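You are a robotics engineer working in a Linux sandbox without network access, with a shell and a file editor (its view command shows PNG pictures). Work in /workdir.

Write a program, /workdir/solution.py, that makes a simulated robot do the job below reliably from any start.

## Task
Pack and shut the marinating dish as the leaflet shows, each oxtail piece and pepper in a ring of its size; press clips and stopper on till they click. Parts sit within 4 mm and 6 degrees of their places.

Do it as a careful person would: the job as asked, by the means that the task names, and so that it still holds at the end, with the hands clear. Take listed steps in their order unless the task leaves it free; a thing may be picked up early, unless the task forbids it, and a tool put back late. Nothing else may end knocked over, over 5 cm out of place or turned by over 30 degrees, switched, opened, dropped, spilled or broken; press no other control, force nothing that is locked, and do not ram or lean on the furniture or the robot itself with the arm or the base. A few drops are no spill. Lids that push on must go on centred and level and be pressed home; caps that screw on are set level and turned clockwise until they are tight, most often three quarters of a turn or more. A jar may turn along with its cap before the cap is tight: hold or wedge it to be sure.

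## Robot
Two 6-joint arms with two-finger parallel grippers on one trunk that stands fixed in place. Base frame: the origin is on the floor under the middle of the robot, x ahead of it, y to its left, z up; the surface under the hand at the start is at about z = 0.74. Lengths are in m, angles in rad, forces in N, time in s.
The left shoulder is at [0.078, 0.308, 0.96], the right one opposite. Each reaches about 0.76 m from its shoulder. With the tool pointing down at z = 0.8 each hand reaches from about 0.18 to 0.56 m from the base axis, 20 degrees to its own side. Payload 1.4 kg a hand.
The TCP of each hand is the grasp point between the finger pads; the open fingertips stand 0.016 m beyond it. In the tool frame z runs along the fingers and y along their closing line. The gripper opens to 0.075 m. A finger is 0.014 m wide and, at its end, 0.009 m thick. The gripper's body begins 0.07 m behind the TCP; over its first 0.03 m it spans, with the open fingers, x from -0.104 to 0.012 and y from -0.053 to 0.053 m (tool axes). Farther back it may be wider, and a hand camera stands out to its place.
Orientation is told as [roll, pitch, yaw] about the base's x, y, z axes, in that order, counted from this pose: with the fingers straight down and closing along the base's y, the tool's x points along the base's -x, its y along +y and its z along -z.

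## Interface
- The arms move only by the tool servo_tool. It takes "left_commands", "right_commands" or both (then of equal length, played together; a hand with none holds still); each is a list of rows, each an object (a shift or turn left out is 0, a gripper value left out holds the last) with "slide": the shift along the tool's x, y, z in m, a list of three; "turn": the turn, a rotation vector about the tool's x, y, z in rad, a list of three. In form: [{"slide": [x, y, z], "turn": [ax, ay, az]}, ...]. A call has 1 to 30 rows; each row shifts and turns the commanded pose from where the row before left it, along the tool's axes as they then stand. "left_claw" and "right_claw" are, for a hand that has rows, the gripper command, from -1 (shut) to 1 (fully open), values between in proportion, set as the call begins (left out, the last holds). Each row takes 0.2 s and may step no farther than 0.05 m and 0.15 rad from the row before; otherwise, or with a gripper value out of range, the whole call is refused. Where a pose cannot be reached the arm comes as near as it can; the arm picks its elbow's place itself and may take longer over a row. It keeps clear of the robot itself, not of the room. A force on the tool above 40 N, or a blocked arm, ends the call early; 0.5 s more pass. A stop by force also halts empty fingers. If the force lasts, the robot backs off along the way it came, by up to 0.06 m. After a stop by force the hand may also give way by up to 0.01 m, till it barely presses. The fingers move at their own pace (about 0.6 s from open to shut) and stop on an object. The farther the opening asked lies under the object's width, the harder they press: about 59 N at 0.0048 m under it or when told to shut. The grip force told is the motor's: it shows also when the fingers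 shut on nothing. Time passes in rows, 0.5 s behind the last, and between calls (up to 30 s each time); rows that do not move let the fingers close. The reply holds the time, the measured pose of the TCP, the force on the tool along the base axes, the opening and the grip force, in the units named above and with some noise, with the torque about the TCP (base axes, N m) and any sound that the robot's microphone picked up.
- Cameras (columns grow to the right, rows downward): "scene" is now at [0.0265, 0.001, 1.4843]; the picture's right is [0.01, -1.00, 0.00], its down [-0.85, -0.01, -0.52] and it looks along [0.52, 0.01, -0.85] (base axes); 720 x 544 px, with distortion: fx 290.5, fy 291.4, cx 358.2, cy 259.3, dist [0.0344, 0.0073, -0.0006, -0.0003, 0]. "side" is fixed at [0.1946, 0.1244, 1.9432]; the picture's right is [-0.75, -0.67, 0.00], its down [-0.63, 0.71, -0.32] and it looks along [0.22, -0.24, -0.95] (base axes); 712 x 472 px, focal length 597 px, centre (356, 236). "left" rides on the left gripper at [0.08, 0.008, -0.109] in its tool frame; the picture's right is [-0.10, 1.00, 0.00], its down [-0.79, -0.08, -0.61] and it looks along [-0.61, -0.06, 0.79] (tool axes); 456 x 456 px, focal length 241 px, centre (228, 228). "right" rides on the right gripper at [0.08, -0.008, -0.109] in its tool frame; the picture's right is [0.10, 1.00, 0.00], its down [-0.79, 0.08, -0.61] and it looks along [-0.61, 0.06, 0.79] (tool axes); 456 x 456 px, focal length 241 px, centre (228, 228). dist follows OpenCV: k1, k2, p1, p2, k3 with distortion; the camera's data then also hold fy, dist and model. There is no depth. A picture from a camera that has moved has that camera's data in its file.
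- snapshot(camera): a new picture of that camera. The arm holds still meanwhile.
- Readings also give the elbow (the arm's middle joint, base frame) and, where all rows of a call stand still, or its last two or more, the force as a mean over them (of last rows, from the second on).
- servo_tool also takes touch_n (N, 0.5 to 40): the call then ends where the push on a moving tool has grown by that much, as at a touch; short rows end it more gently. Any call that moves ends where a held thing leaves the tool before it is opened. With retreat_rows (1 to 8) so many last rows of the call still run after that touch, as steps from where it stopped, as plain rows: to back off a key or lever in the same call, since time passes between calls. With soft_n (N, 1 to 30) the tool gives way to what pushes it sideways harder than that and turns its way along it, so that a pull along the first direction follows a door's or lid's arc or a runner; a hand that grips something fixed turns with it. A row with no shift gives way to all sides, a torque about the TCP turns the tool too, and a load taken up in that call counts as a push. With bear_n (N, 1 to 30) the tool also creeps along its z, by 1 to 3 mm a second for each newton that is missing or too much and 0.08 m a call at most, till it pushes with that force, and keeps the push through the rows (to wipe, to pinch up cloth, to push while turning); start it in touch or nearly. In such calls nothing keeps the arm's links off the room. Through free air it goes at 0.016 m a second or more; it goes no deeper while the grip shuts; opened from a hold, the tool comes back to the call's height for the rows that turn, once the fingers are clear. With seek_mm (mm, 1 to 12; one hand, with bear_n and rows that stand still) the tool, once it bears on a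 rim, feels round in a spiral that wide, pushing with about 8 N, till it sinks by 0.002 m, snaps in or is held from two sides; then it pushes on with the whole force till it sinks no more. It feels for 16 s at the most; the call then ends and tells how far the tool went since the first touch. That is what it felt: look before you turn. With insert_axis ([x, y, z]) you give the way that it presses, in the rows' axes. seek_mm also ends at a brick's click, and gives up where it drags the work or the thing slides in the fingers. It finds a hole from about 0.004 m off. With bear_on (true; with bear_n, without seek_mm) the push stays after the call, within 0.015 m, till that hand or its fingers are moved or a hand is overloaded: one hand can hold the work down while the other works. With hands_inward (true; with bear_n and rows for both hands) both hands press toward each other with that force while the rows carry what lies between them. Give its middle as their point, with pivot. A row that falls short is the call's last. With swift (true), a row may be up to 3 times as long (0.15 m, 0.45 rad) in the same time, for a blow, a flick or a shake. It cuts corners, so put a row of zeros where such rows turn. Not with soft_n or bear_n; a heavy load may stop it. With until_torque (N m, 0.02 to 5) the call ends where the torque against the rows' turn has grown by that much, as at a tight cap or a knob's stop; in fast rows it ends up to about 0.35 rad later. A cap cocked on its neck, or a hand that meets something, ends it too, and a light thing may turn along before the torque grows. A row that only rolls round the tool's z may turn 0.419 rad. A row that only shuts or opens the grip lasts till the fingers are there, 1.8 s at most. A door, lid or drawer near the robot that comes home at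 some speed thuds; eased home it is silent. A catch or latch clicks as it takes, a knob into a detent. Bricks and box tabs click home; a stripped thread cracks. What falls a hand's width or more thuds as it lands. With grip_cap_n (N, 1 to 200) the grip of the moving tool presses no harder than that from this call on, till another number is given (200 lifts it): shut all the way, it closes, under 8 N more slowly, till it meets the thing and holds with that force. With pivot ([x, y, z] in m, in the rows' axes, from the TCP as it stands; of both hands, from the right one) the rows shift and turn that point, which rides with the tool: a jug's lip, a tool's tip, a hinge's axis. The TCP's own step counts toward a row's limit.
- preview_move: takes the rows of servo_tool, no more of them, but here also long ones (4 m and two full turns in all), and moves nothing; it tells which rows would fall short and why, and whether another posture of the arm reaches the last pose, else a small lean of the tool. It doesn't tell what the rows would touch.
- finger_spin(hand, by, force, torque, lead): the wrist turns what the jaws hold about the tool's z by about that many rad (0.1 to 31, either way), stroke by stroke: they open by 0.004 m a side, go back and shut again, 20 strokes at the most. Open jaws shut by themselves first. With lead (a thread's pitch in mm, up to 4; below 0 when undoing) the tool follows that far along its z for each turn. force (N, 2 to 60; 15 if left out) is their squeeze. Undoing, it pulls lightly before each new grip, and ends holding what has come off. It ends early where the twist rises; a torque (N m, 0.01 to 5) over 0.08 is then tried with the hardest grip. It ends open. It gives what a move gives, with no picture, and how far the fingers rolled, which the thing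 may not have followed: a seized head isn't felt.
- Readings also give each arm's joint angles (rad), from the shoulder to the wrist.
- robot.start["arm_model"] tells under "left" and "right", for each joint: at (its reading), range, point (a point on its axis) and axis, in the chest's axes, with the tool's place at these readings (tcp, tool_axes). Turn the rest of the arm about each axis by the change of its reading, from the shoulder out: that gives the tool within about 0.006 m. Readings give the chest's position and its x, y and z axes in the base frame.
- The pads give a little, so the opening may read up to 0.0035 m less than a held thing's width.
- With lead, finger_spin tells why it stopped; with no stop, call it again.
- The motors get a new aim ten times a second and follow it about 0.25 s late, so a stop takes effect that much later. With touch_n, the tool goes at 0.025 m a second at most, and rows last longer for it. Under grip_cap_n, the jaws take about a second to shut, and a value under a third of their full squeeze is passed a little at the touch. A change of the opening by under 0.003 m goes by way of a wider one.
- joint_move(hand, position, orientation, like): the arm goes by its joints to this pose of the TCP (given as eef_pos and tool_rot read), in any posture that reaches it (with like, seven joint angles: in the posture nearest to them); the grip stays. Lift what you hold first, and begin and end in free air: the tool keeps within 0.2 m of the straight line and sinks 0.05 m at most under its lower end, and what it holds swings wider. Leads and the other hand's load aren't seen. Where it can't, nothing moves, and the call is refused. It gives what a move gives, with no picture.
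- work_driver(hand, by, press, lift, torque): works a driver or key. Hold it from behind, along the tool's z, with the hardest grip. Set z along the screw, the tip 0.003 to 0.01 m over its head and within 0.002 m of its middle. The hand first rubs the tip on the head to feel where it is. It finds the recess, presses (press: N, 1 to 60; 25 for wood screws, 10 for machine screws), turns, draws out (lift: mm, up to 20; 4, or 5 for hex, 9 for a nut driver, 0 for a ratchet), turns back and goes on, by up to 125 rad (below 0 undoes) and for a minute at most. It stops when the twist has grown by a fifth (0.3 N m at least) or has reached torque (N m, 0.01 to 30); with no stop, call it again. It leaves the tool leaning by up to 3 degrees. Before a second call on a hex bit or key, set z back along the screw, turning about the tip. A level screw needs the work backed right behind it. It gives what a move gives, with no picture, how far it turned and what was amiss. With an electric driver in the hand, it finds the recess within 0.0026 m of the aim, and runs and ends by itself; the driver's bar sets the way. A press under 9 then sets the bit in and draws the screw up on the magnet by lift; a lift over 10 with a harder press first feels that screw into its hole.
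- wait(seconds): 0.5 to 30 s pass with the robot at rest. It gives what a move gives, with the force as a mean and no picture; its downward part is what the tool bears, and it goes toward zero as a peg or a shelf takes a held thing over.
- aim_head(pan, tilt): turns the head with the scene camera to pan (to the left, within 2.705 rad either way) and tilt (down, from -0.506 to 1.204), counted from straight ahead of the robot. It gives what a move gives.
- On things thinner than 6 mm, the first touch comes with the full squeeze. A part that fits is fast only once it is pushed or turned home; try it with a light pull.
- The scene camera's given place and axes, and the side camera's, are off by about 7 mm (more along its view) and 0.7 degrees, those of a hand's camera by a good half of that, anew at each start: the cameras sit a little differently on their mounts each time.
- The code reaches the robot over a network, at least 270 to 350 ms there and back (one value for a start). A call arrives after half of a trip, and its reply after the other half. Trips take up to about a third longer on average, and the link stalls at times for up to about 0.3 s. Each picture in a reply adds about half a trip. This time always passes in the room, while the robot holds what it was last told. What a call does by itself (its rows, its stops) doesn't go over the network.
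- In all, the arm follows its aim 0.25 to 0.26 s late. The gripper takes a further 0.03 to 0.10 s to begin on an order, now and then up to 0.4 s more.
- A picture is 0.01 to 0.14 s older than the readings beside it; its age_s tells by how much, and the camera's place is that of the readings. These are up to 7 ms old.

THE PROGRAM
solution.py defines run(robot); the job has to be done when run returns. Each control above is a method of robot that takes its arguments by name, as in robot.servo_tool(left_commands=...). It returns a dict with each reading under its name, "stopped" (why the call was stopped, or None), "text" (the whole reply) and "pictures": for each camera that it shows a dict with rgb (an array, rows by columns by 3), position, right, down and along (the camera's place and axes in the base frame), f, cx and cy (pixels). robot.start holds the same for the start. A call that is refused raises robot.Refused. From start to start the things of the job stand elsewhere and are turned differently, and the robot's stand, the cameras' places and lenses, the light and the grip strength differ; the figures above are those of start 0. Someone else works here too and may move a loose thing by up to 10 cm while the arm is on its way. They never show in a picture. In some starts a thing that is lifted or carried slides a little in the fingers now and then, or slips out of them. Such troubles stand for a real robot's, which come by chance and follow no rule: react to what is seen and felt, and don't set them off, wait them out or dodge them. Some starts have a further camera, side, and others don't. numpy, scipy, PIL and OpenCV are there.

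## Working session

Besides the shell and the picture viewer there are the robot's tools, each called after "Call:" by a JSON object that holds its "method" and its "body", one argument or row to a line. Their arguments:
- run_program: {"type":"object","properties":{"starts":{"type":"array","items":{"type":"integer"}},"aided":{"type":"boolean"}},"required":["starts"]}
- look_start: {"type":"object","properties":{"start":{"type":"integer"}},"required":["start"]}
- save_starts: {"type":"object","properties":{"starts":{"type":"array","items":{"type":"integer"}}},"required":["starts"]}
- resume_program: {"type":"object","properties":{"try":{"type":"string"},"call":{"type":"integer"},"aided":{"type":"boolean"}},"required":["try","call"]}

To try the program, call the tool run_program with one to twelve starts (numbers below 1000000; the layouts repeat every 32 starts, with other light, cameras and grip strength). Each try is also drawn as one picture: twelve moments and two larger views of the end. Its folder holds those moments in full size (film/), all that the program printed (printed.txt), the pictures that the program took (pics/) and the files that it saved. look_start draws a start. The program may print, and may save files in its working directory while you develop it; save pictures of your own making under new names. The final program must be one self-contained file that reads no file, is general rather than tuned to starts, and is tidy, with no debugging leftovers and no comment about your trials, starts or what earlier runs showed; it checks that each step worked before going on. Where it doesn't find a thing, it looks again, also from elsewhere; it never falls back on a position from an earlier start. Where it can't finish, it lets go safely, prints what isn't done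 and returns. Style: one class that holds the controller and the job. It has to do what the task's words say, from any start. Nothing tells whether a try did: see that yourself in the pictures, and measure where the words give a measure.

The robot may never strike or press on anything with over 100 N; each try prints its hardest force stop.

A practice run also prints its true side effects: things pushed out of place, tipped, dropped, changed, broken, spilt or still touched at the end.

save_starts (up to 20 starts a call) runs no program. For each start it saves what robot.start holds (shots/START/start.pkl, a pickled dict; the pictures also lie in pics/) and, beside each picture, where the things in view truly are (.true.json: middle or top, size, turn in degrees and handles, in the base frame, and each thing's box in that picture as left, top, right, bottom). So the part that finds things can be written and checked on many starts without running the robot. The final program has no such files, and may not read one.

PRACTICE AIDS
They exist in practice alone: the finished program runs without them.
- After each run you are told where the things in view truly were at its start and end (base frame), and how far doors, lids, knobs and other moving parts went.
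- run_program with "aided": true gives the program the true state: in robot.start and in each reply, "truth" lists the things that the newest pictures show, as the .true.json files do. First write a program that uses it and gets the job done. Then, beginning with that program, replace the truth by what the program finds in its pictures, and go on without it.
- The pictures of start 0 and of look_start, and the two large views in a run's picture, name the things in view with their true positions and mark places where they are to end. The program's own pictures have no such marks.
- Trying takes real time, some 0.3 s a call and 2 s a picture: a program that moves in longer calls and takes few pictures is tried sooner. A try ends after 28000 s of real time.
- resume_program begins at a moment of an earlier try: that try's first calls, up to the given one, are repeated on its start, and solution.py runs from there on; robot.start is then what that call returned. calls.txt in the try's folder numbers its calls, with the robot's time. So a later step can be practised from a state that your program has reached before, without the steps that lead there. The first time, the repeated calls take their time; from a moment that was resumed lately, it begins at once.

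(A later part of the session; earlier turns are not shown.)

View /workdir/dev/img/m.png

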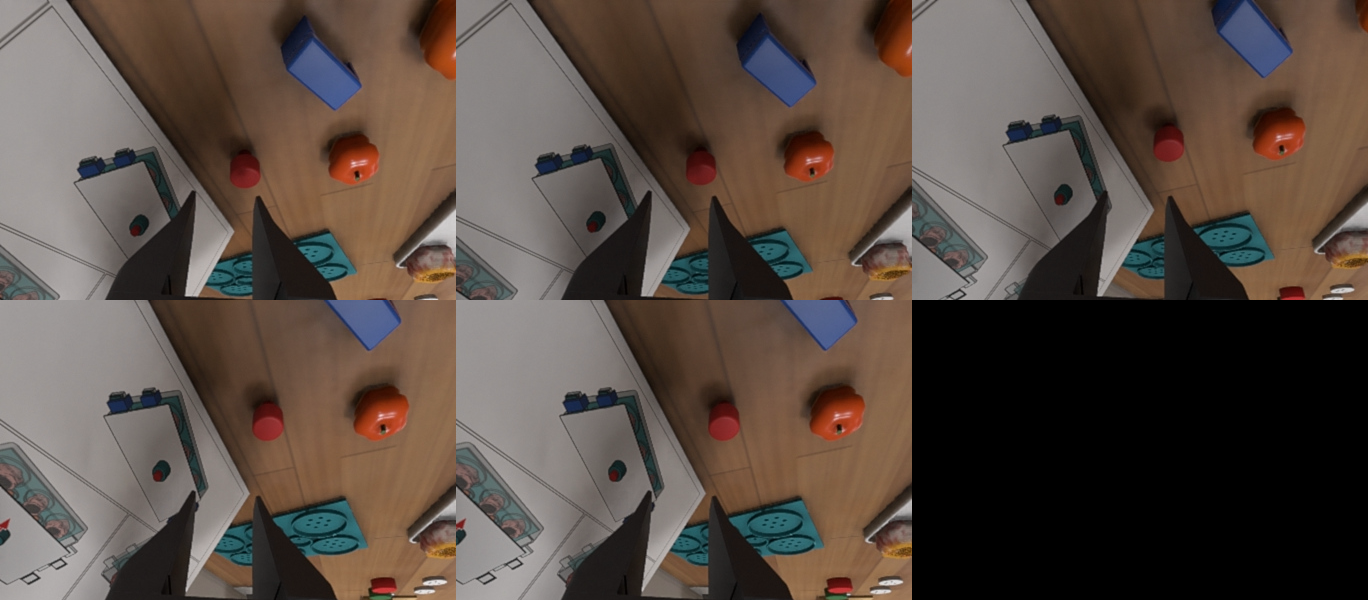

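```bash
cd /workdir/dev; wc -l src/*; cat src/c_robot.py
```

```text
   169 src/a_geom.py
   414 src/b_vision.py
   435 src/c_robot.py
   212 src/d_survey.py
   552 src/e_job.py
    72 src/feas0.py
  1854 total


# ---------------------------------------------------------------- the controller and the job

@dataclass(eq=False)
class Thing:
    kind: Kind
    pose: np.ndarray
    size: float = 0.0               # of its patch, as long as a hand's camera has not told its kind
    seat: "Site" = None             # where it is in the dish, once it is there
    tries: int = 0                  # how often it was put there

    def blocks(self):
        return [Block(self.pose @ shift(x * MM, y * MM, (low + high) / 2 * MM),
                      np.array([half_x, half_y, (high - low) / 2]) * MM, corner * MM)
                for x, y, half_x, half_y, low, high, corner in self.kind.bulk]

    def hull(self):
        """Points round its bulk, in its own frame."""
        solids = [box(*bulk[:6]) if bulk[6] == 0 else lathe((bulk[2], bulk[4]), (bulk[2], bulk[5]), stretch=bulk[3] / bulk[2])[::2]
                  for bulk in self.kind.bulk]
        if self.kind in (RACK, LID):
            solids += [np.linspace(solids[0][a], solids[0][b], 9) for a, b in ((0, 2), (2, 6), (6, 4), (4, 0))]
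        return np.vstack(solids)


@dataclass(eq=False)
class Site:
    """A place to put a thing: on a host that it moves with, or on the table."""
    host: Thing
    offset: np.ndarray
    depth: float = 0.0              # how far the thing sinks in, from where it could first touch
    final: bool = False

    def pose(self):
        return self.host.pose @ self.offset if self.host else self.offset


@dataclass
class Carry:
    cost: float
    thing: Thing = None
    site: Site = None
    hand: str = None
    grip: Grip = None
    facing: float = 0.0             # the hand's turn on the thing
    tilt: float = 0.0               # its lean, fingers forward
    spin: float = 0.0               # the thing's turn on the site
    slide: np.ndarray = None        # where the dish is first dragged to, by this thing

    def grasp(self, shut=False):
        return self.grip.tool(self.facing, self.tilt, shut)


@dataclass
class Arm:
    aim: np.ndarray                 # the commanded pose
    mount: np.ndarray               # the camera in the tool's frame, as given
    swing: float                    # the last reading of the first joint
    slack: float = 0.0              # where in its play that joint lies, from -1 to 1
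    errors: np.ndarray = field(default_factory=lambda: USUAL_ERRORS.copy())
    calibrated: bool = False
    parked: bool = False
    holds: Thing = None             # its pose stays the one that it was taken from
    in_hand: np.ndarray = None      # the held thing in the tool's frame
    as_taken: np.ndarray = None     # the same, before it could slide
    held_gap: float = 0.0


# An arm's errors: six joint offsets, a step of its base, a step of its camera, and the play of its first joint.
USUAL_ERRORS = np.r_[0, 0, 0, 0.02, np.zeros(14), 0.002]
ERROR_SPREAD = np.r_[0.012, 0.015, 0.015, 0.05, 0.04, 0.05, [0.012] * 3, 0.012, 0.015, 0.001, [0.006] * 3, [0.007] * 3, 0.001]
OPEN_TIPS = np.array([[6.8, -39, 13.5], [6.8, 39, 13.5]]) * MM
YAWS = np.arange(24) * 15 * DEG
TILTS = np.array([-30, -22, -15, -8, 0, 8, 16, 23, 30, 36, 42, 48, 54]) * DEG
SPINS = turn(2, YAWS)
EASY = 6.0          # a carry that costs more is weighed against two easier ones
PATIENCE = 14       # moves without progress before the job is given up
SLIDES = [(r * math.cos(a), r * math.sin(a), yaw * DEG) for r in (0.025, 0.042) for a in YAWS[::2] for yaw in (0, -10, 10)]
NUDGES = np.array([(0, 0), (0, 0), (1, 2), (-1, -2), (-1.5, 3.5), (1.5, -3.5)]) * MM     # tried in turn round a seat
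HOVER = 0.045
STICTION = 0.0015   # by how much the first joint trails its command
TREMOR = np.array([0.006, 0.016, -0.014, 0.015, 0.012, 0.008])      # of the six joints, at its start
FADING = np.r_[np.linspace(1, 0.2, 10) * (-1) ** np.arange(10), 0]


class Setback(Exception):
    """A move did not go as planned; the step starts over with a fresh look. Things named after the message are lost."""


def camera_of(picture):
    pose = shift(*picture["position"])
    u, _, v = np.linalg.svd(np.c_[picture["right"], picture["down"], picture["along"]])
    pose[:3, :3] = u @ v
    return pose


def adjoint(pose):
    """Turns a small step in the axes of pose into the same step in the axes that pose is given in."""
    axes, (x, y, z) = pose[:3, :3], pose[:3, 3]
    return np.block([[axes, np.array([[0, -z, y], [z, 0, -x], [-y, x, 0]]) @ axes], [np.zeros((3, 3)), axes]])


class DishPacker:
    def __init__(self, robot):
        self.robot = robot
        self.state = dict(robot.start)
        self.arms = {}
        for hand in SIDE:
            read = self.reading(hand)
            mount = np.linalg.solve(read, camera_of(robot.start["pictures"][hand]))
            self.arms[hand] = Arm(read, mount, inverse(hand, read)[0])
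        self.things = []
        self.leaflets = []
        self.flanks = []
        self.heard = ""
        self.shunned = []               # (hand, pose) where a move went wrong
        self.food_checked = False
        self.slid = np.eye(4)           # the dish's pose, counted from where it stood

    # ------------------------------------------------------------ where the hands truly are

    def call(self, name, **arguments):
        reply = getattr(self.robot, name)(**arguments)
        self.state.update(reply)
        self.heard += str(reply.get("heard", ""))
        for hand, arm in self.arms.items():
            swing = inverse(hand, self.reading(hand))[0]
            if abs(swing - arm.swing) > 0.0003:
                arm.slack, arm.swing = np.clip(arm.slack - (swing - arm.swing) / USUAL_ERRORS[18], -1, 1), swing
        return reply

    def reading(self, hand):
        roll, pitch, yaw = self.state[hand + "_tool_rot"]
        return upright(*self.state[hand + "_eef_pos"], yaw) @ turn(1, pitch) @ turn(0, roll) @ DOWN

    def gap(self, hand):
        return self.state[hand + "_finger_gap"]

    @staticmethod
    def base(hand, errors):
        return shift(*SHOULDER[hand]) @ step(errors[6:12]) @ shift(*-SHOULDER[hand])

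    def true_tool(self, hand, q, slack, errors):
        return self.base(hand, errors) @ forward(hand, q + errors[:6] + np.eye(6)[0] * slack * errors[18])

    def tool(self, hand):
        arm = self.arms[hand]
        return self.true_tool(hand, inverse(hand, self.reading(hand)), arm.slack, arm.errors)

    def joints(self, hand, poses):
        """The joint readings at which the tool truly has these poses."""
        arm = self.arms[hand]
        q = inverse(hand, np.linalg.inv(self.base(hand, arm.errors)) @ poses)
        return q - arm.errors[:6] - np.eye(6)[0] * arm.slack * arm.errors[18]

    def strain(self, hand, poses, spare=1.0):
        """A cost that grows toward the joints' limits and is infinite where the poses are out of reach."""
        q = self.joints(hand, poses)
        room = np.minimum(q - LOWEST, HIGHEST - q).min(-1) - 0.07 * spare
        bend = q[..., 2] + min(self.arms[hand].errors[2], 0) - CRANK - 0.05 - 0.2 * spare
        return np.where((room < 0) | (bend < 0), np.inf, np.exp(-np.abs(room) / 0.1) + np.exp(-np.abs(bend) / 0.2))

    def room(self, hand, poses, gap, without=(), load=None, enough=0.05):
        """How far the gripper at these poses, with the points of its load, keeps from everything else."""
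        own = GRIPPER + GRIPPER_OPENS * gap
        points = spread_over(poses, own if load is None else np.vstack([own, load]))
        blocks = self.leaflets + self.flanks + [b for thing in self.things if thing not in without for b in thing.blocks()]
        least = clearance(points, blocks, enough)
        near = poses[:, 0, 3] < 0.36
        if near.any():
            x, y, z = np.moveaxis(spread_over(forward(hand, self.joints(hand, poses[near]).T), own), -1, 0)
            post = np.hypot(x - SHOULDER[hand][0], y - SHOULDER[hand][1]) - 0.072
            trunk = np.minimum(post, np.maximum.reduce([x - 0.16, z - 0.855, np.abs(y) - 0.44])).min(1)
            least[near] = np.minimum(least[near], np.maximum(2 * trunk, trunk))
        return least

    # ------------------------------------------------------------ moving

    def drive(self, hand, aims, rest=1, gap=None, **options):
        """Command these poses, one a row, then rest; False if the move was cut short."""
        arm = self.arms[hand]
        twists = [between(a, b) for a, b in zip([arm.aim] + aims, aims)]
        rows = [{"slide": t[:3].tolist(), "turn": t[3:].tolist()} for t in twists] + [{}] * rest
        if gap is not None:
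            options[hand + "_claw"] = float(np.clip(2 * gap / WIDEST - 1, -1, 1))
        for first in range(0, len(rows), 30):
            reply = self.call("servo_tool", **{hand + "_commands": rows[first:first + 30]}, **options)
            if reply["stopped"] or "out of reach" in reply["text"] or "would meet" in reply["text"]:
                arm.aim = self.reading(hand)
                return False
        arm.aim = aims[-1] if aims else arm.aim
        return True

    def lag(self, hand):
        return inverse(hand, self.arms[hand].aim) - inverse(hand, self.reading(hand))

    def glide(self, hand, poses, pace=0.035, end_lag=None, **options):
        """Lead the tool through these poses, starting and ending gently; pace is the longest row."""
        arm = self.arms[hand]
        now = inverse(hand, self.reading(hand))
        path = np.vstack([now, self.joints(hand, np.array(poses))])
        lag = self.lag(hand)
        swing = path[-1, 0] - now[0]
        if abs(swing) > 0.0008 and end_lag is None:
            lag[0] = math.copysign(max(STICTION, lag[0] * np.sign(swing)), swing)
        change = 0 if end_lag is None else end_lag - lag
        marks = [forward(hand, q) for q in path]
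        hops = np.array([between(a, b) for a, b in zip(marks, marks[1:])])
        rows = np.maximum(np.linalg.norm(hops[:, :3], axis=1) / pace, np.linalg.norm(hops[:, 3:], axis=1) / 0.125)
        rows = np.r_[0, np.cumsum(rows + 1e-6)]
        count = math.ceil(rows[-1] + 1.5 * min(rows[-1], 1.5) + np.abs(change).sum() / 0.05)
        speed = np.minimum(np.minimum(np.arange(count), np.arange(count)[::-1]) * 0.35 + 0.3, 1)
        share = np.cumsum(speed) / speed.sum()
        aims = [np.array([np.interp(s * rows[-1], rows, column) for column in path.T]) + lag + change * s
                for s in share]
        arm.parked = False
        return self.drive(hand, [forward(hand, q) for q in aims], **options)

    def straight(self, hand, goal, pace=0.02, **options):
        start = self.tool(hand)
        twist = between(start, goal)
        count = int(np.linalg.norm(twist[:3]) / 0.01) + 1
        return self.glide(hand, [start @ step(twist * (k + 1) / count) for k in range(count)], pace, **options)

    def lower(self, hand, goal, heights, **options):
        """Sink slowly to these heights over the goal; each stage takes out the miss of the one before."""
        for height in heights:
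            if not self.straight(hand, shift(z=height) @ goal, 0.007, **options):
                raise Setback("the " + hand + " hand met something on its way down")
        return self.height(hand, goal)

    def height(self, hand, goal):
        return self.tool(hand)[2, 3] - goal[2, 3]

    def tremble(self, hand, goal, lag):
        """Aim at a goal close by with a tremor that dies away: it frees the joints from their friction."""
        aim = self.joints(hand, goal) + lag
        self.drive(hand, [forward(hand, aim + TREMOR * share) for share in FADING], 0)
        self.arms[hand].slack = 0.0

    def home_in(self, hand, goal):
        """Bring the tool to a goal close by as exactly as can be; return the lag that the joints have there."""
        lags, self.arms[hand].slack = [], 0.0
        while not lags or len(lags) < 4 and apart(self.tool(hand), goal) > 0.0008:
            self.tremble(hand, goal, np.mean(lags, 0) if lags else self.lag(hand))
            lags.append(self.lag(hand))
        return np.mean(lags, 0)

    def touch_down(self, hand, goal, start=0.011):
        """Sink in small steps from that far over the goal till the held thing rests, and ease off."""
        if self.height(hand, goal) > start + 0.008:
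            self.lower(hand, goal, (start + 0.002,))
        lag = self.home_in(hand, shift(z=start) @ goal)
        for height in np.arange(start - 0.0035, -0.014, -0.0035):
            self.tremble(hand, shift(z=height) @ goal, lag)
            if self.height(hand, goal) > height + 0.0018:
                break
        self.glide(hand, [self.tool(hand)], end_lag=lag)
        return self.height(hand, goal)

    def lead(self, hand, aims):
        """Move the joints' aims evenly to the first of these, and on through the others."""
        start = inverse(hand, self.arms[hand].aim)
        aims = np.vstack([np.linspace(start, aims[0], 3 + int(np.abs(aims[0] - start).sum() / 0.07))[1:-1], aims])
        self.drive(hand, [forward(hand, aim) for aim in aims], 2)

    def push(self, hand, goal, lag, force, sway=0.0):
        """Bear down on what the tool has met over the goal, while a sideways force goes once round; then let up."""
        q, forces = self.joints(hand, shift(z=self.height(hand, goal)) @ goal), [(0, 0, -force)]
        if sway:
            forces = [(sway * math.cos(a), sway * math.sin(a), -force) for a in np.arange(13) * 36 * DEG] + forces
        self.lead(hand, q + lag + np.array(forces) @ give(hand, q).T)
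        self.glide(hand, [self.tool(hand)], end_lag=lag)
        return self.height(hand, goal)

    def travel(self, hand, goal, gap=None):
        """Go to the goal through free air, in an arc about the shoulder that keeps a load level."""
        arm = self.arms[hand]

        def polar(pose):
            x, y, _ = pose[:3, 3] - SHOULDER[hand]
            yaw, pitch, roll = Rotation.from_matrix((pose @ DOWN)[:3, :3]).as_euler("ZYX")
            return np.array([math.atan2(y, x), math.hypot(x, y), pose[2, 3], wrap(yaw - math.atan2(y, x)), pitch, roll])

        def poses_through(keys):
            keys = np.vstack([np.linspace(a, b, 2 + int(np.abs((b - a) * (25, 70, 70, 9, 9, 9)).max()))[1:]
                              for a, b in zip(keys, keys[1:])])
            poses = turn(2, keys[:, 0] + keys[:, 3]) @ turn(1, keys[:, 4]) @ turn(0, keys[:, 5]) @ DOWN
            poses[:, :2, 3] = SHOULDER[hand][:2] + keys[:, 1:2] * np.c_[np.cos(keys[:, 0]), np.sin(keys[:, 0])]
            poses[:, 2, 3] = keys[:, 2]
            return poses

        def raised(key, height, radius):
            top = np.r_[key[0], np.clip(key[1], 0.3, radius), max(key[2], height), key[3:]]
            return [key, key + (top - key) * (0, 0.15, 0.6, 0, 0, 0), top]

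        if np.linalg.norm(between(arm.aim, self.reading(hand))[:3]) > 0.016:      # the command was lost track of
            arm.aim = self.reading(hand)
        first, last = polar(self.tool(hand)), polar(goal)
        load = apply(arm.in_hand, arm.holds.hull()) if arm.holds else None
        width = max(self.gap(hand), gap or 0)
        routes = [[first, last]] + [raised(first, height, radius) + raised(last, height, radius)[::-1]
                                    for radius in (0.7, 0.5, 0.44, 0.38, 0.32) for height in (0.86, 0.89, 0.93)]
        ends = self.room(hand, np.array([self.tool(hand), goal]), width, [arm.holds], load)
        best, most = None, -np.inf
        for keys in routes:
            poses = poses_through(keys)
            if np.isfinite(self.strain(hand, poses[1:-1], 0.0)).all():
                away = [np.linalg.norm(poses[:, :3, 3] - end[:3, 3], axis=1) for end in (self.tool(hand), goal)]
                wanted = np.minimum(np.minimum(ends[0] + 0.15 * away[0], ends[1] + 0.15 * away[1]) - 0.003, 0.024)
                spare = (self.room(hand, poses, width, [arm.holds], load) - wanted).min()
                if spare > most:
                    best, most = poses, spare
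                if spare > 0:
                    break
        if best is None or most < -0.012:
            raise Setback("no free way for the " + hand + " hand")
        if not self.glide(hand, best, 0.03 if arm.holds else 0.042, end_lag=0, gap=gap):
            raise Setback("the " + hand + " hand was stopped on its way")

    def park(self, hand):
        if not self.arms[hand].parked:
            self.travel(hand, upright(*SHOULDER[hand], -SIDE[hand] * 95 * DEG) @ shift(0.3) @ DOWN)
            self.arms[hand].parked = True

    # ------------------------------------------------------------ looking with a hand

    def look(self, hand):
        arm = self.arms[hand]
        picture = self.call("snapshot", camera=hand)["pictures"][hand]
        view = View(picture, None)
        view.joints, view.slack = inverse(hand, camera_of(picture) @ np.linalg.inv(arm.mount)), arm.slack
        view.tool = self.true_tool(hand, view.joints, view.slack, arm.errors)
        view.camera = view.tool @ arm.mount @ step(arm.errors[12:18])
        for side in (1, -1):
            finger = apply(view.tool, (FINGER + (0, self.gap(hand) / 2, 0)) * (1, side, 1))
            view.hide(finger[:8])
            view.hide(finger[4:])
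        view.hidden[285:] = 1
        return view

    def viewpoints(self, hand, points, margin=0.03):
        """Tool poses from which the camera sees these points, and a cost for each."""
        arm = self.arms[hand]
        middle = points.mean(0)
        mount = arm.mount @ step(arm.errors[12:18])
        x, y, _ = middle - SHOULDER[hand]
        yaw, tilt, roll, distance = (a.ravel() for a in np.meshgrid(
            np.arange(-105, 106, 15) * DEG, np.arange(-25, 36, 12) * DEG, np.array([-18, 0, 18]) * DEG,
            [0.17, 0.21, 0.25, 0.30, 0.36]))
        poses = turn(2, math.atan2(y, x) + yaw) @ turn(1, -tilt) @ turn(0, roll) @ DOWN
        ray = mount[:3, :3] @ (0, -0.44, 0.9)
        poses[:, :3, 3] = middle - (poses[:, :3, :3] @ (mount[:3, 3] + ray * distance[:, None])[..., None])[..., 0]
        cameras = poses @ mount
        local = (points - cameras[:, None, :3, 3]) @ cameras[:, :3, :3]
        right, down = local[..., 0] / local[..., 2], local[..., 1] / local[..., 2]
        in_view = ((np.abs(right) < 0.88) & (down > -0.88) & (down < -0.17) & (local[..., 2] > 0)).mean(1)
        slant = np.arccos(np.clip((cameras[:, 2, 3] - middle[2]) / distance, -1, 1))
        steep = 20 * DEG if np.ptp(points, axis=0).max() < 0.1 else 40 * DEG
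        cost = 4 * (1 - in_view) + (slant / steep) ** 2 + distance / 0.12 + self.strain(hand, poses)
        keep = np.argsort(cost)[:min(500, np.isfinite(cost).sum())]
        if len(keep):
            load = apply(arm.in_hand, arm.holds.hull()) if arm.holds else None
            keep = keep[self.room(hand, poses[keep], WIDEST, [arm.holds], load) > margin]
        if not len(keep):
            raise Setback("no place to look from")
        return poses[keep], cost[keep]

    def go_and_look(self, hand, points, unlike=(), margin=0.03, near=None):
        """Take a picture of these points, from a posture unlike those of the given views and near the given pose."""
        poses, cost = self.viewpoints(hand, points, margin)
        q = self.joints(hand, poses)
        cost = cost + (0.3 if near is None else 1.0) * np.abs(q - self.joints(hand, self.tool(hand) if near is None else near)).max(1)
        for view in unlike:
            cost = cost + 4 * np.exp(-np.linalg.norm((q - view.joints) * (2, 1, 1, 1.5, 2, 1), axis=1) ** 2 / 1.2)
        self.travel(hand, poses[cost.argmin()], None if self.arms[hand].holds else WIDEST)
        return self.look(hand)

    # ------------------------------------------------------------ learning an arm's errors

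    def learn(self, hand, landmark, sights, tips):
        """Solve for the arm's errors from its sights of the landmark and of the fingertips."""
        arm = self.arms[hand]

        def misses(x):
            mount = arm.mount @ step(x[12:18])
            out = [(x[:19] - USUAL_ERRORS) / ERROR_SPREAD, x[19:] / (0.002, 0.002, 0.0005, 0.001, 0.001, 0.01)]
            for q, slack, seen, whiten in sights:
                out.append(whiten @ between(self.true_tool(hand, q, slack, x) @ mount @ seen, landmark @ step(x[19:])))
            if tips is not None:
                local = apply(np.linalg.inv(mount), OPEN_TIPS)
                out.append((local[:, :2] / local[:, 2:] - tips).ravel() / 0.003)
            return np.concatenate(out)

        x = least_squares(misses, np.r_[arm.errors, np.zeros(6)], x_scale=0.01, loss="soft_l1", f_scale=2.5,
                          ftol=1e-4, max_nfev=12).x
        arm.errors = x[:19]
        return landmark @ step(x[19:])

    def rack_from_head(self):
        view, rack = self.survey(), self.one(RACK)
        guess = search(RACK, view, rack.pose, 0.03, np.arange(-6, 7, 2) * DEG, 0.002)
        return fit(RACK, view, guess, [0.01, 0.01, 1e-4, 1e-4, 1e-4, 0.1], (3, 2, 2)).pose

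    def calibrate(self, hand):
        """Look at the rack in several postures and at the fingertips, to learn where hand and camera truly are."""
        arm, before, rack = self.arms[hand], self.rack_from_head(), self.one(RACK)
        landmark, looks = rack.pose if rack.seat else before, self.guise(rack, alone=True)
        arm.errors, pose = USUAL_ERRORS.copy(), landmark
        views, sights, tips = [], [], None
        while len(sights) < 6:
            if len(views) - len(sights) >= 4:
                raise Setback("the " + hand + " camera cannot make out the rack")
            view = self.go_and_look(hand, apply(pose, box(0, 0, 105, 65, PLATE, PLATE)), views, 0.03 if len(sights) > 1 else 0.045)
            views.append(view)
            guess = search(self.guise(rack), view, pose, 0.05, np.arange(-12, 13, 3) * DEG, 0.005)
            spread = [0.02, 0.02, 0.02, 0.07, 0.07, 0.1]
            guess = fit(self.guise(rack), view, guess, spread, (12, 10, 8, 5, 3)).pose
            sight = fit(looks, view, guess, spread, (5, 3, 2, 2))
            if sight.holes < 8 or sight.support < 0.45:
                continue
            seen = np.linalg.solve(view.camera, sight.pose)
            wobble = adjoint(np.linalg.inv(seen)) * np.repeat([0.4 * MM, 0.12 * DEG], 3)
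            spread = np.linalg.inv(sight.weight + np.eye(6)) + wobble @ wobble.T
            sights.append((view.joints, view.slack, seen, np.linalg.cholesky(np.linalg.inv(spread)).T))
            if len(sights) >= 5 and (pixels := fingertips([v.rgb for v in views])) is not None:
                tips = (pixels - view.centre) / view.focal
            pose = self.learn(hand, landmark, sights, tips)
        moved = between(before, self.rack_from_head())
        if np.linalg.norm(moved[:2]) > 0.004 or abs(moved[5]) > 2 * DEG:
            arm.errors = USUAL_ERRORS.copy()
            raise Setback("the rack was moved while the " + hand + " hand looked at it")
        arm.calibrated = True
```

```bash
cd /workdir/dev; cat src/e_job.py | head -290
```

```text
    # ------------------------------------------------------------ planning a carry

    def rise(self, pose):
        """How far a thing must be lifted from this pose before it can be moved sideways."""
        return max(HOVER, TABLE + RIM * MM + 0.02 - pose[2, 3]) if self.in_dish(pose) else HOVER

    def options(self, thing, pose, makeshifts=False):
        """For each hand and grip, the cost of each turn (rows) and tilt (columns) of the hand at that pose."""
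        tables = {}
        for hand in SIDE:
            for grip in (grip for grip in thing.kind.grips if makeshifts or not grip.plain):
                poses = pose @ grip.tool(YAWS[:, None], TILTS[None])
                cost = self.strain(hand, poses) + self.strain(hand, shift(z=self.rise(pose)) @ poses, 0.6)
                cost = (cost + grip.cost) / 2 + (TILTS / (25 * DEG)) ** 2
                for failed in (pose for who, pose in self.shunned if who == hand):
                    near = np.linalg.norm(poses[..., :2, 3] - failed[:2, 3], axis=-1) < 0.04
                    cost += 2.5 * near * np.exp(((poses[..., :3, :3] * failed[:3, :3]).sum((-1, -2)) - 3) / 0.1)
                cost[~np.isin(ANY, grip.turns if grip.plain else ANY)] = np.inf
                reached = np.isfinite(cost)
                if reached.any():
                    room = self.room(hand, poses[reached], (grip.width + grip.spare) * MM, [thing], enough=0.02) - MM
                    cost[reached] += np.where(room < 0, np.inf, 4 * np.exp(-np.abs(room) / 0.004))
                    tables[hand, grip] = cost
        return tables

    def seatings(self, thing, seat):
        """The options at a seat: the flatter the camera looks past a small thing, the less it sees of the seat."""
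        slant = 0 if thing.kind in FLAT else 2 * (np.maximum(34 * DEG + TILTS, 0) / (52 * DEG)) ** 6
        return {key: cost + slant for key, cost in self.options(thing, seat.pose()).items()}

    def carries(self, thing, site, taking, leaving, turns=(0,)):
        """The cheapest carry for each turn of the thing at its source (rows) and on the site (columns)."""
        best = np.full((len(turns), 24), Carry(np.inf))
        for hand, grip in (key for key in taking if (key[0], key[1].plain or key[1]) in leaving):
            facing = np.array(grip.turns)
            source = taking[hand, grip][(facing + np.array(turns)[:, None]) % 24]
            goal = leaving[hand, grip.plain or grip][(facing + np.arange(24)[:, None]) % 24]
            cost = (source[:, None] + goal[None]).reshape(len(turns), 24, -1)
            for row, col in np.argwhere(np.isfinite(cost.min(-1))):
                i, j = divmod(cost[row, col].argmin(), len(TILTS))
                if cost[row, col].min() < best[row, col].cost:
                    best[row, col] = Carry(cost[row, col].min(), thing, site, hand, grip, YAWS[facing[i]], TILTS[j], YAWS[col])
        return best

    def direct(self, thing, seat, taking):
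        """The cheapest single carry to this seat; a thing that is nearly on it keeps its heading."""
        turns = list(thing.kind.turns)
        if self.nearly_on(thing, seat):
            turns = [min(turns, key=lambda k: abs(wrap(heading(seat.pose()) + YAWS[k] - heading(thing.pose))))]
        carries = self.carries(thing, seat, taking, self.seatings(thing, seat))
        return min(carries[0, turns], key=lambda carry: carry.cost)

    @staticmethod
    def nearly_on(thing, seat):
        return seat.final and apart(thing.pose, seat.pose()) < 0.015

    def resting_places(self, view, thing, takers, leavers):
        """Free places between the hands, each with the turns in which the thing fits there."""
        rim = thing.hull() * (1, 1, 0)
        rim = rim * (1 + 0.012 / np.linalg.norm(rim, axis=1, keepdims=True))
        cells = np.rint((rim @ SPINS[:, :3, :3].transpose(0, 2, 1))[..., 1::-1] / CELL).astype(int)
        places = []
        for colour, height in (("wood", TABLE), ("white", TABLE + 0.004)):
            free = view.chart(colour, height)
            if colour == "wood":
                own = view.on_level(view.pixels(apply(thing.pose, thing.hull() * 1.1)), height)[:, :2] - CHART[0, 0, :2]
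                cv2.fillConvexPoly(free, cv2.convexHull(np.rint(own / CELL).astype(np.int32)), 1)
            else:
                free &= np.any([Block(tray.pose, np.array([0.108, 0.065, 1])).distance(CHART) < 0 for tray in self.all(TRAY)], 0)
            room = cv2.distanceTransform(cv2.medianBlur(free, 3), cv2.DIST_L2, 3) * CELL
            for row, col in np.argwhere(room[::8, ::8] > np.abs(rim[:, 1]).max() * 0.9) * 8:
                covered = np.clip(cells + (row, col), 0, np.array(room.shape) - 1)
                fits = (room[covered[..., 0], covered[..., 1]] > 0).all(1)
                if fits.any():
                    places.append((Site(None, shift(*CHART[row, col, :2], height)), fits, 2 * math.exp(-room[row, col] / 0.03)))
        if thing.kind is RACK:
            crosswise = np.abs(np.sin(YAWS)) > 0.85
            places += [(Site(self.one(DISH), shift(x, 0, RIM * MM)), crosswise, 0.5) for x in (-0.03, 0.0, 0.03)]

        def effort(place):
            reach = {hand: np.linalg.norm(place[0].pose()[:2, 3] - SHOULDER[hand][:2]) for hand in SIDE}
            return place[2] + sum(min(((reach[hand] - 0.36) / 0.17) ** 2 for hand in hands) for hands in (takers, leavers))

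        chosen = []
        for place in sorted(places, key=effort):
            if len(chosen) < 12 and all(place[0].host or apart(place[0].pose(), c[0].pose()) > 0.03 for c in chosen):
                chosen.append(place)
        return chosen

    def relay(self, view, thing, seat):
        """The first of two carries that bring the thing to its seat, with the cost of both."""
        taking, leaving = self.options(thing, thing.pose, True), self.seatings(thing, seat)
        takers, leavers = ({hand for (hand, _), cost in tables.items() if np.isfinite(cost).any()} for tables in (taking, leaving))
        best = Carry(np.inf)
        for site, fits, _ in self.resting_places(view, thing, takers, leavers) if takers and leavers else []:
            there = self.options(thing, site.pose())
            second = self.carries(thing, seat, there, leaving, ANY)
            for k, first in enumerate(self.carries(thing, site, taking, there)[0]):
                cost = first.cost + min(carry.cost for carry in second[k, list(thing.kind.turns)])
                if fits[k] and cost < best.cost:
                    best = replace(first, cost=cost)
        return best

    def slide_for(self, thing, seats):
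        """The short slide of the dish, by the rack's tab or the lid's knob, that best frees a thing caught beside it."""
        dish, best = self.one(DISH), Carry(np.inf)
        handle = next((top for top in self.all(LID) + self.all(RACK) if top.seat), None)
        if handle is None or self.in_dish(thing.pose) or min(block.distance(thing.pose[:3, 3]) for block in dish.blocks()) > 0.12:
            return best
        start, taking = dish.pose, self.options(handle, handle.pose)
        rim = np.vstack([np.linspace(box(*bulk[:6]), np.roll(box(*bulk[:6]), 2, 0), 12).reshape(-1, 3) for bulk in DISH.bulk])
        rim = rim * (1, 1, 0) + (0, 0, 0.012)
        others = self.leaflets + [block for other in self.things if not other.seat and other is not dish for block in other.blocks()]
        for x, y, yaw in SLIDES:
            end = start @ np.linalg.inv(self.slid) @ upright(x, y, 0, yaw)
            way = np.array([start @ step(between(start, end) * share) for share in (0, 0.33, 0.67, 1)])
            room = clearance(spread_over(way, rim), others, 0.012)
            if room[1:].min() < min(0.008, room[0]) or end[0, 3] < start[0, 3] - 0.005 or apart(start, end) < 0.012:
                continue
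            self.update(dish, end)
            drag = self.carries(handle, handle.seat, taking, self.options(handle, handle.pose))[0, 0]
            freed = min(cost.min() for cost in [np.array([np.inf]), *self.options(thing, thing.pose, True).values()])
            placing = sum(min(cost.min() for cost in [np.array([40.0]), *self.options(thing, seat.pose()).values()]) for seat in seats)
            cost = drag.cost / 2 + freed + placing / len(seats) / 2 + abs(yaw) / (8 * DEG) + apart(start, end) / 0.04
            if cost < best.cost:
                spin = math.pi * round(wrap(heading(handle.pose) - heading(end)) / math.pi)
                best = replace(drag, cost=cost, spin=spin, slide=end)
            self.update(dish, start)
        return best

    def plan(self, things, seats):
        """The next carry: of a fair match of things to seats the hardest first, and by way of a resting place if need be."""
        direct = np.empty((len(things), len(seats)), object)
        for i, thing in enumerate(things):
            taking = self.options(thing, thing.pose)
            for j, seat in enumerate(seats):
                direct[i, j] = self.direct(thing, seat, taking)
                if self.nearly_on(thing, seat) and np.isfinite(direct[i, j].cost):
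                    return direct[i, j]
        costs = np.array([[min(carry.cost, 30.0) for carry in row] for row in direct])
        pairs = sorted(zip(*linear_sum_assignment(costs)), key=lambda pair: (costs[pair] > EASY, -costs[pair]))
        view = self.survey() if costs[pairs[0]] > EASY else None
        for i, j in pairs:
            best = direct[i, j]
            if best.cost > EASY:
                relay = self.relay(view, things[i], seats[j])
                best = relay if relay.cost + 0.5 < best.cost else best
            if np.isfinite(best.cost):
                return best
        best = min((self.slide_for(thing, seats) for thing in things), key=lambda carry: carry.cost)
        if not np.isfinite(best.cost):
            raise Setback("no hand can bring the " + things[0].kind.name + " to its place")
        return best

    # ------------------------------------------------------------ taking and putting

    def above(self, hand, pose, gap, least, without=()):
        """The lowest pose straight over this one that is in reach and well clear of everything."""
        poses = np.array([shift(z=least + extra) @ pose for extra in (0, 0.012, 0.024, 0.036)])
        poses = poses[:max(1, np.isfinite(self.strain(hand, poses, 0.5)).sum())]
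        return poses[np.minimum(self.room(hand, poses, gap, without), 0.018).argmax()]

    def opening(self, carry, goal):
        """The opening that leaves most room on both sides of the fingers, and the room outside them."""
        width = carry.grip.width + carry.grip.spare
        gaps = np.minimum((width + np.array([8, 4, 0])) * MM, WIDEST)
        room = np.array([self.room(carry.hand, goal[None], gap, [carry.thing])[0] for gap in gaps])
        best = np.minimum(room, (gaps - (width - 8) * MM) / 2).argmax()
        return gaps[best], room[best]

    def grasp(self, carry):
        """Close the fingers on the thing; False if a close look shows it so changed that a new plan is needed."""
        hand, thing = carry.hand, carry.thing
        if thing.kind in FLAT and carry.site.host and not self.in_dish(thing.pose):
            self.host_in_view(hand, carry.site.host, near=carry.site.pose() @ turn(2, carry.spin) @ carry.grasp())
        kind, before = thing.kind, thing.pose
        gap, _ = self.opening(carry, before @ carry.grasp())
        self.travel(hand, self.above(hand, before @ carry.grasp(), gap, self.rise(before), [thing]), gap)
        view = self.look(hand)
        pose = self.look_closely(view, thing)
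        if pose is None:
            raise Setback("the " + kind.name + " is not where it was seen", thing)
        if kind is RACK and self.in_dish(before) and not thing.seat:
            self.update(self.one(DISH), thing.pose @ np.linalg.solve(before, self.one(DISH).pose))
        for other in self.things:
            if other is not thing and not other.seat and not thing.seat and not self.in_dish(pose):
                if min(block.distance(pose[:3, 3]) for block in other.blocks()) < 0.07:
                    self.look_closely(view, other, 0.018)
        turned = wrap(heading(pose) - heading(before))
        if kind is SMALL or kind is LARGE and (carry.grip.turns == ANY or abs(wrap(turned, math.pi)) < 15 * DEG):
            carry.facing, carry.spin, turned = carry.facing - turned, carry.spin + turned, 0.0
        goal = shift(z=pose[2, 3] - thing.pose[2, 3]) @ thing.pose @ carry.grasp()
        gap, room = self.opening(carry, goal)
        if (thing.kind is not kind or apart(pose, before) > 0.014 or abs(turned) > 12 * DEG
                or not np.isfinite(self.strain(hand, goal, 0.4)) or room < 0):
            return False
        self.close_on(carry, goal, gap, np.linalg.inv(carry.grasp(shut=True)))
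        if kind in OXTAIL:
            self.check_hold(hand, self.look(hand), resting=True)
        return True

    def close_on(self, carry, goal, gap, in_hand):
        """Sink to the goal, where the thing has the given pose in the tool's frame, and shut the fingers."""
        hand, thing, arm = carry.hand, carry.thing, self.arms[carry.hand]
        if self.lower(hand, goal, (0.036, 0.013, 0), gap=gap) > 0.006:
            raise Setback("the hand does not get down to the " + thing.kind.name)
        self.drive(hand, [], 3, gap=0, grip_cap_n=thing.kind.force)
        if not 0.6 * carry.grip.width < self.gap(hand) / MM < carry.grip.width + 6:
            raise Setback("the fingers have not got the " + thing.kind.name)
        arm.holds, arm.held_gap = thing, self.gap(hand)
        x, _, z = between(self.tool(hand), goal)[:3]
        arm.in_hand = arm.as_taken = shift(x, 0, z) @ in_hand

    def held(self, hand):
        return self.tool(hand) @ self.arms[hand].in_hand

    def lift(self, hand, height):
        if not self.straight(hand, shift(z=height) @ self.tool(hand)):
            raise Setback("the " + hand + " hand does not come up")

    def check_hold(self, hand, view, resting=False):
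        """See how the held thing lies in the fingers now."""
        arm = self.arms[hand]
        thing, kind = arm.holds, arm.holds.kind
        if self.gap(hand) < arm.held_gap - 0.008:
            raise Setback("the " + kind.name + " has slipped out")
        guess = view.tool @ arm.in_hand
        along = np.kron(np.eye(2), guess[:3, :3].T @ view.tool[:3, :3])
        tips = 0.05 if kind in FLAT else 0.005
        across, twist = (0.0025, 0.15) if kind in OXTAIL else (0.0012, 0.025 if kind in FLAT else 0.006)
        spread = along @ np.diag([0.004, across, 0.002, tips / 3, tips, 0])
        spread = spread @ spread.T + np.diag([0, 0, 0, 1e-8, 1e-8, twist ** 2])
        looks, view = self.guise(thing), self.unobstructed(view, thing)
        start = search(looks, view, guess, 0.008, np.arange(-2, 3) * twist, 0.002)
        sight = fit(looks, view, guess, spread, (6, 5, 3, 2, 2), start)
        if sight.support < 0.4:
            return
        if kind not in FLAT:        # the picture tells the bearing; the distance follows from the way the thing was taken
            middle, expected = (apply(pose, (0, 0, kind.patch[1] * MM)) for pose in (sight.pose, view.tool @ arm.as_taken))
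            ray = (middle - view.camera[:3, 3]) / np.linalg.norm(middle - view.camera[:3, 3])
            slide = np.linalg.norm(np.cross(ray, expected - middle))
            weight = ray / np.square((0.0025, 0.0025, 0.0012) if resting else (0.0012, 0.0012, 0.001 + slide))
            sight.pose = shift(*ray * (weight @ (expected - middle)) / (weight @ ray)) @ sight.pose
        arm.in_hand = np.linalg.solve(view.tool, sight.pose)
        arm.as_taken = arm.in_hand if resting else arm.as_taken

    def take_aim(self, carry, span=0.024, resting=False):
        """Look at the held thing and at its host; return the tool's pose that has the thing on its site."""
        hand, host, arm = carry.hand, carry.site.host, self.arms[carry.hand]
        view = self.look(hand)
        self.check_hold(hand, view)
        site = carry.site.pose()
        if host and carry.thing.kind is not RACK:       # the rack hides the dish, which was looked at before
            pose = self.locate(view, host, span)
            if pose is None:
                raise Setback("the " + host.kind.name + " is not where it was seen")
            self.update(host, pose)
            site = shift(*(pose @ carry.site.offset - carry.site.pose())[:3, 3]) @ carry.site.pose()
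        if resting and carry.thing.kind in FOOD:
            held = view.tool @ arm.in_hand
            ray = apply(held, (0, 0, carry.thing.kind.patch[1] * MM)) - view.camera[:3, 3]
            arm.in_hand = arm.as_taken = np.linalg.solve(view.tool, shift(*ray * (site - held)[2, 3] / ray[2]) @ held)
        if carry.thing.kind.turns == ANY:
            return shift(*(site - view.tool @ arm.in_hand)[:3, 3]) @ view.tool
        return site @ turn(2, carry.spin) @ np.linalg.inv(arm.in_hand)

    def release(self, hand):
        """Open the fingers and rise; return the pose in which the tool let go."""
        arm, tool = self.arms[hand], self.tool(hand)
        thing, arm.holds = arm.holds, None
        self.drive(hand, [], 3, gap=arm.held_gap + 0.011)
        self.straight(hand, shift(z=self.rise(tool @ arm.in_hand)) @ tool, end_lag=0)
        return tool

    def bring(self, carry):
        """Lift the thing and carry it to over its site; return the tool's pose that has it on the site."""
        hand, site, arm = carry.hand, carry.site.pose(), self.arms[carry.hand]
        self.lift(hand, self.rise(carry.thing.pose) + 0.005)
        goal = site @ turn(2, carry.spin) @ np.linalg.inv(arm.in_hand)
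        if carry.thing.kind.turns == ANY:
            goal = site @ turn(2, carry.spin) @ carry.grasp(shut=True)
            goal = shift(*(site - goal @ arm.in_hand)[:3, 3]) @ goal
        self.travel(hand, shift(z=self.rise(site) + 0.004) @ goal)
        return self.take_aim(carry)

    def drag(self, carry):
        """Slide the dish by the held thing, with no more force than it takes, then ease off."""
        hand, dish = carry.hand, self.one(DISH)
        start, lag, force = self.tool(hand), self.lag(hand), 5
        goal = carry.slide @ np.linalg.inv(dish.pose) @ start
```

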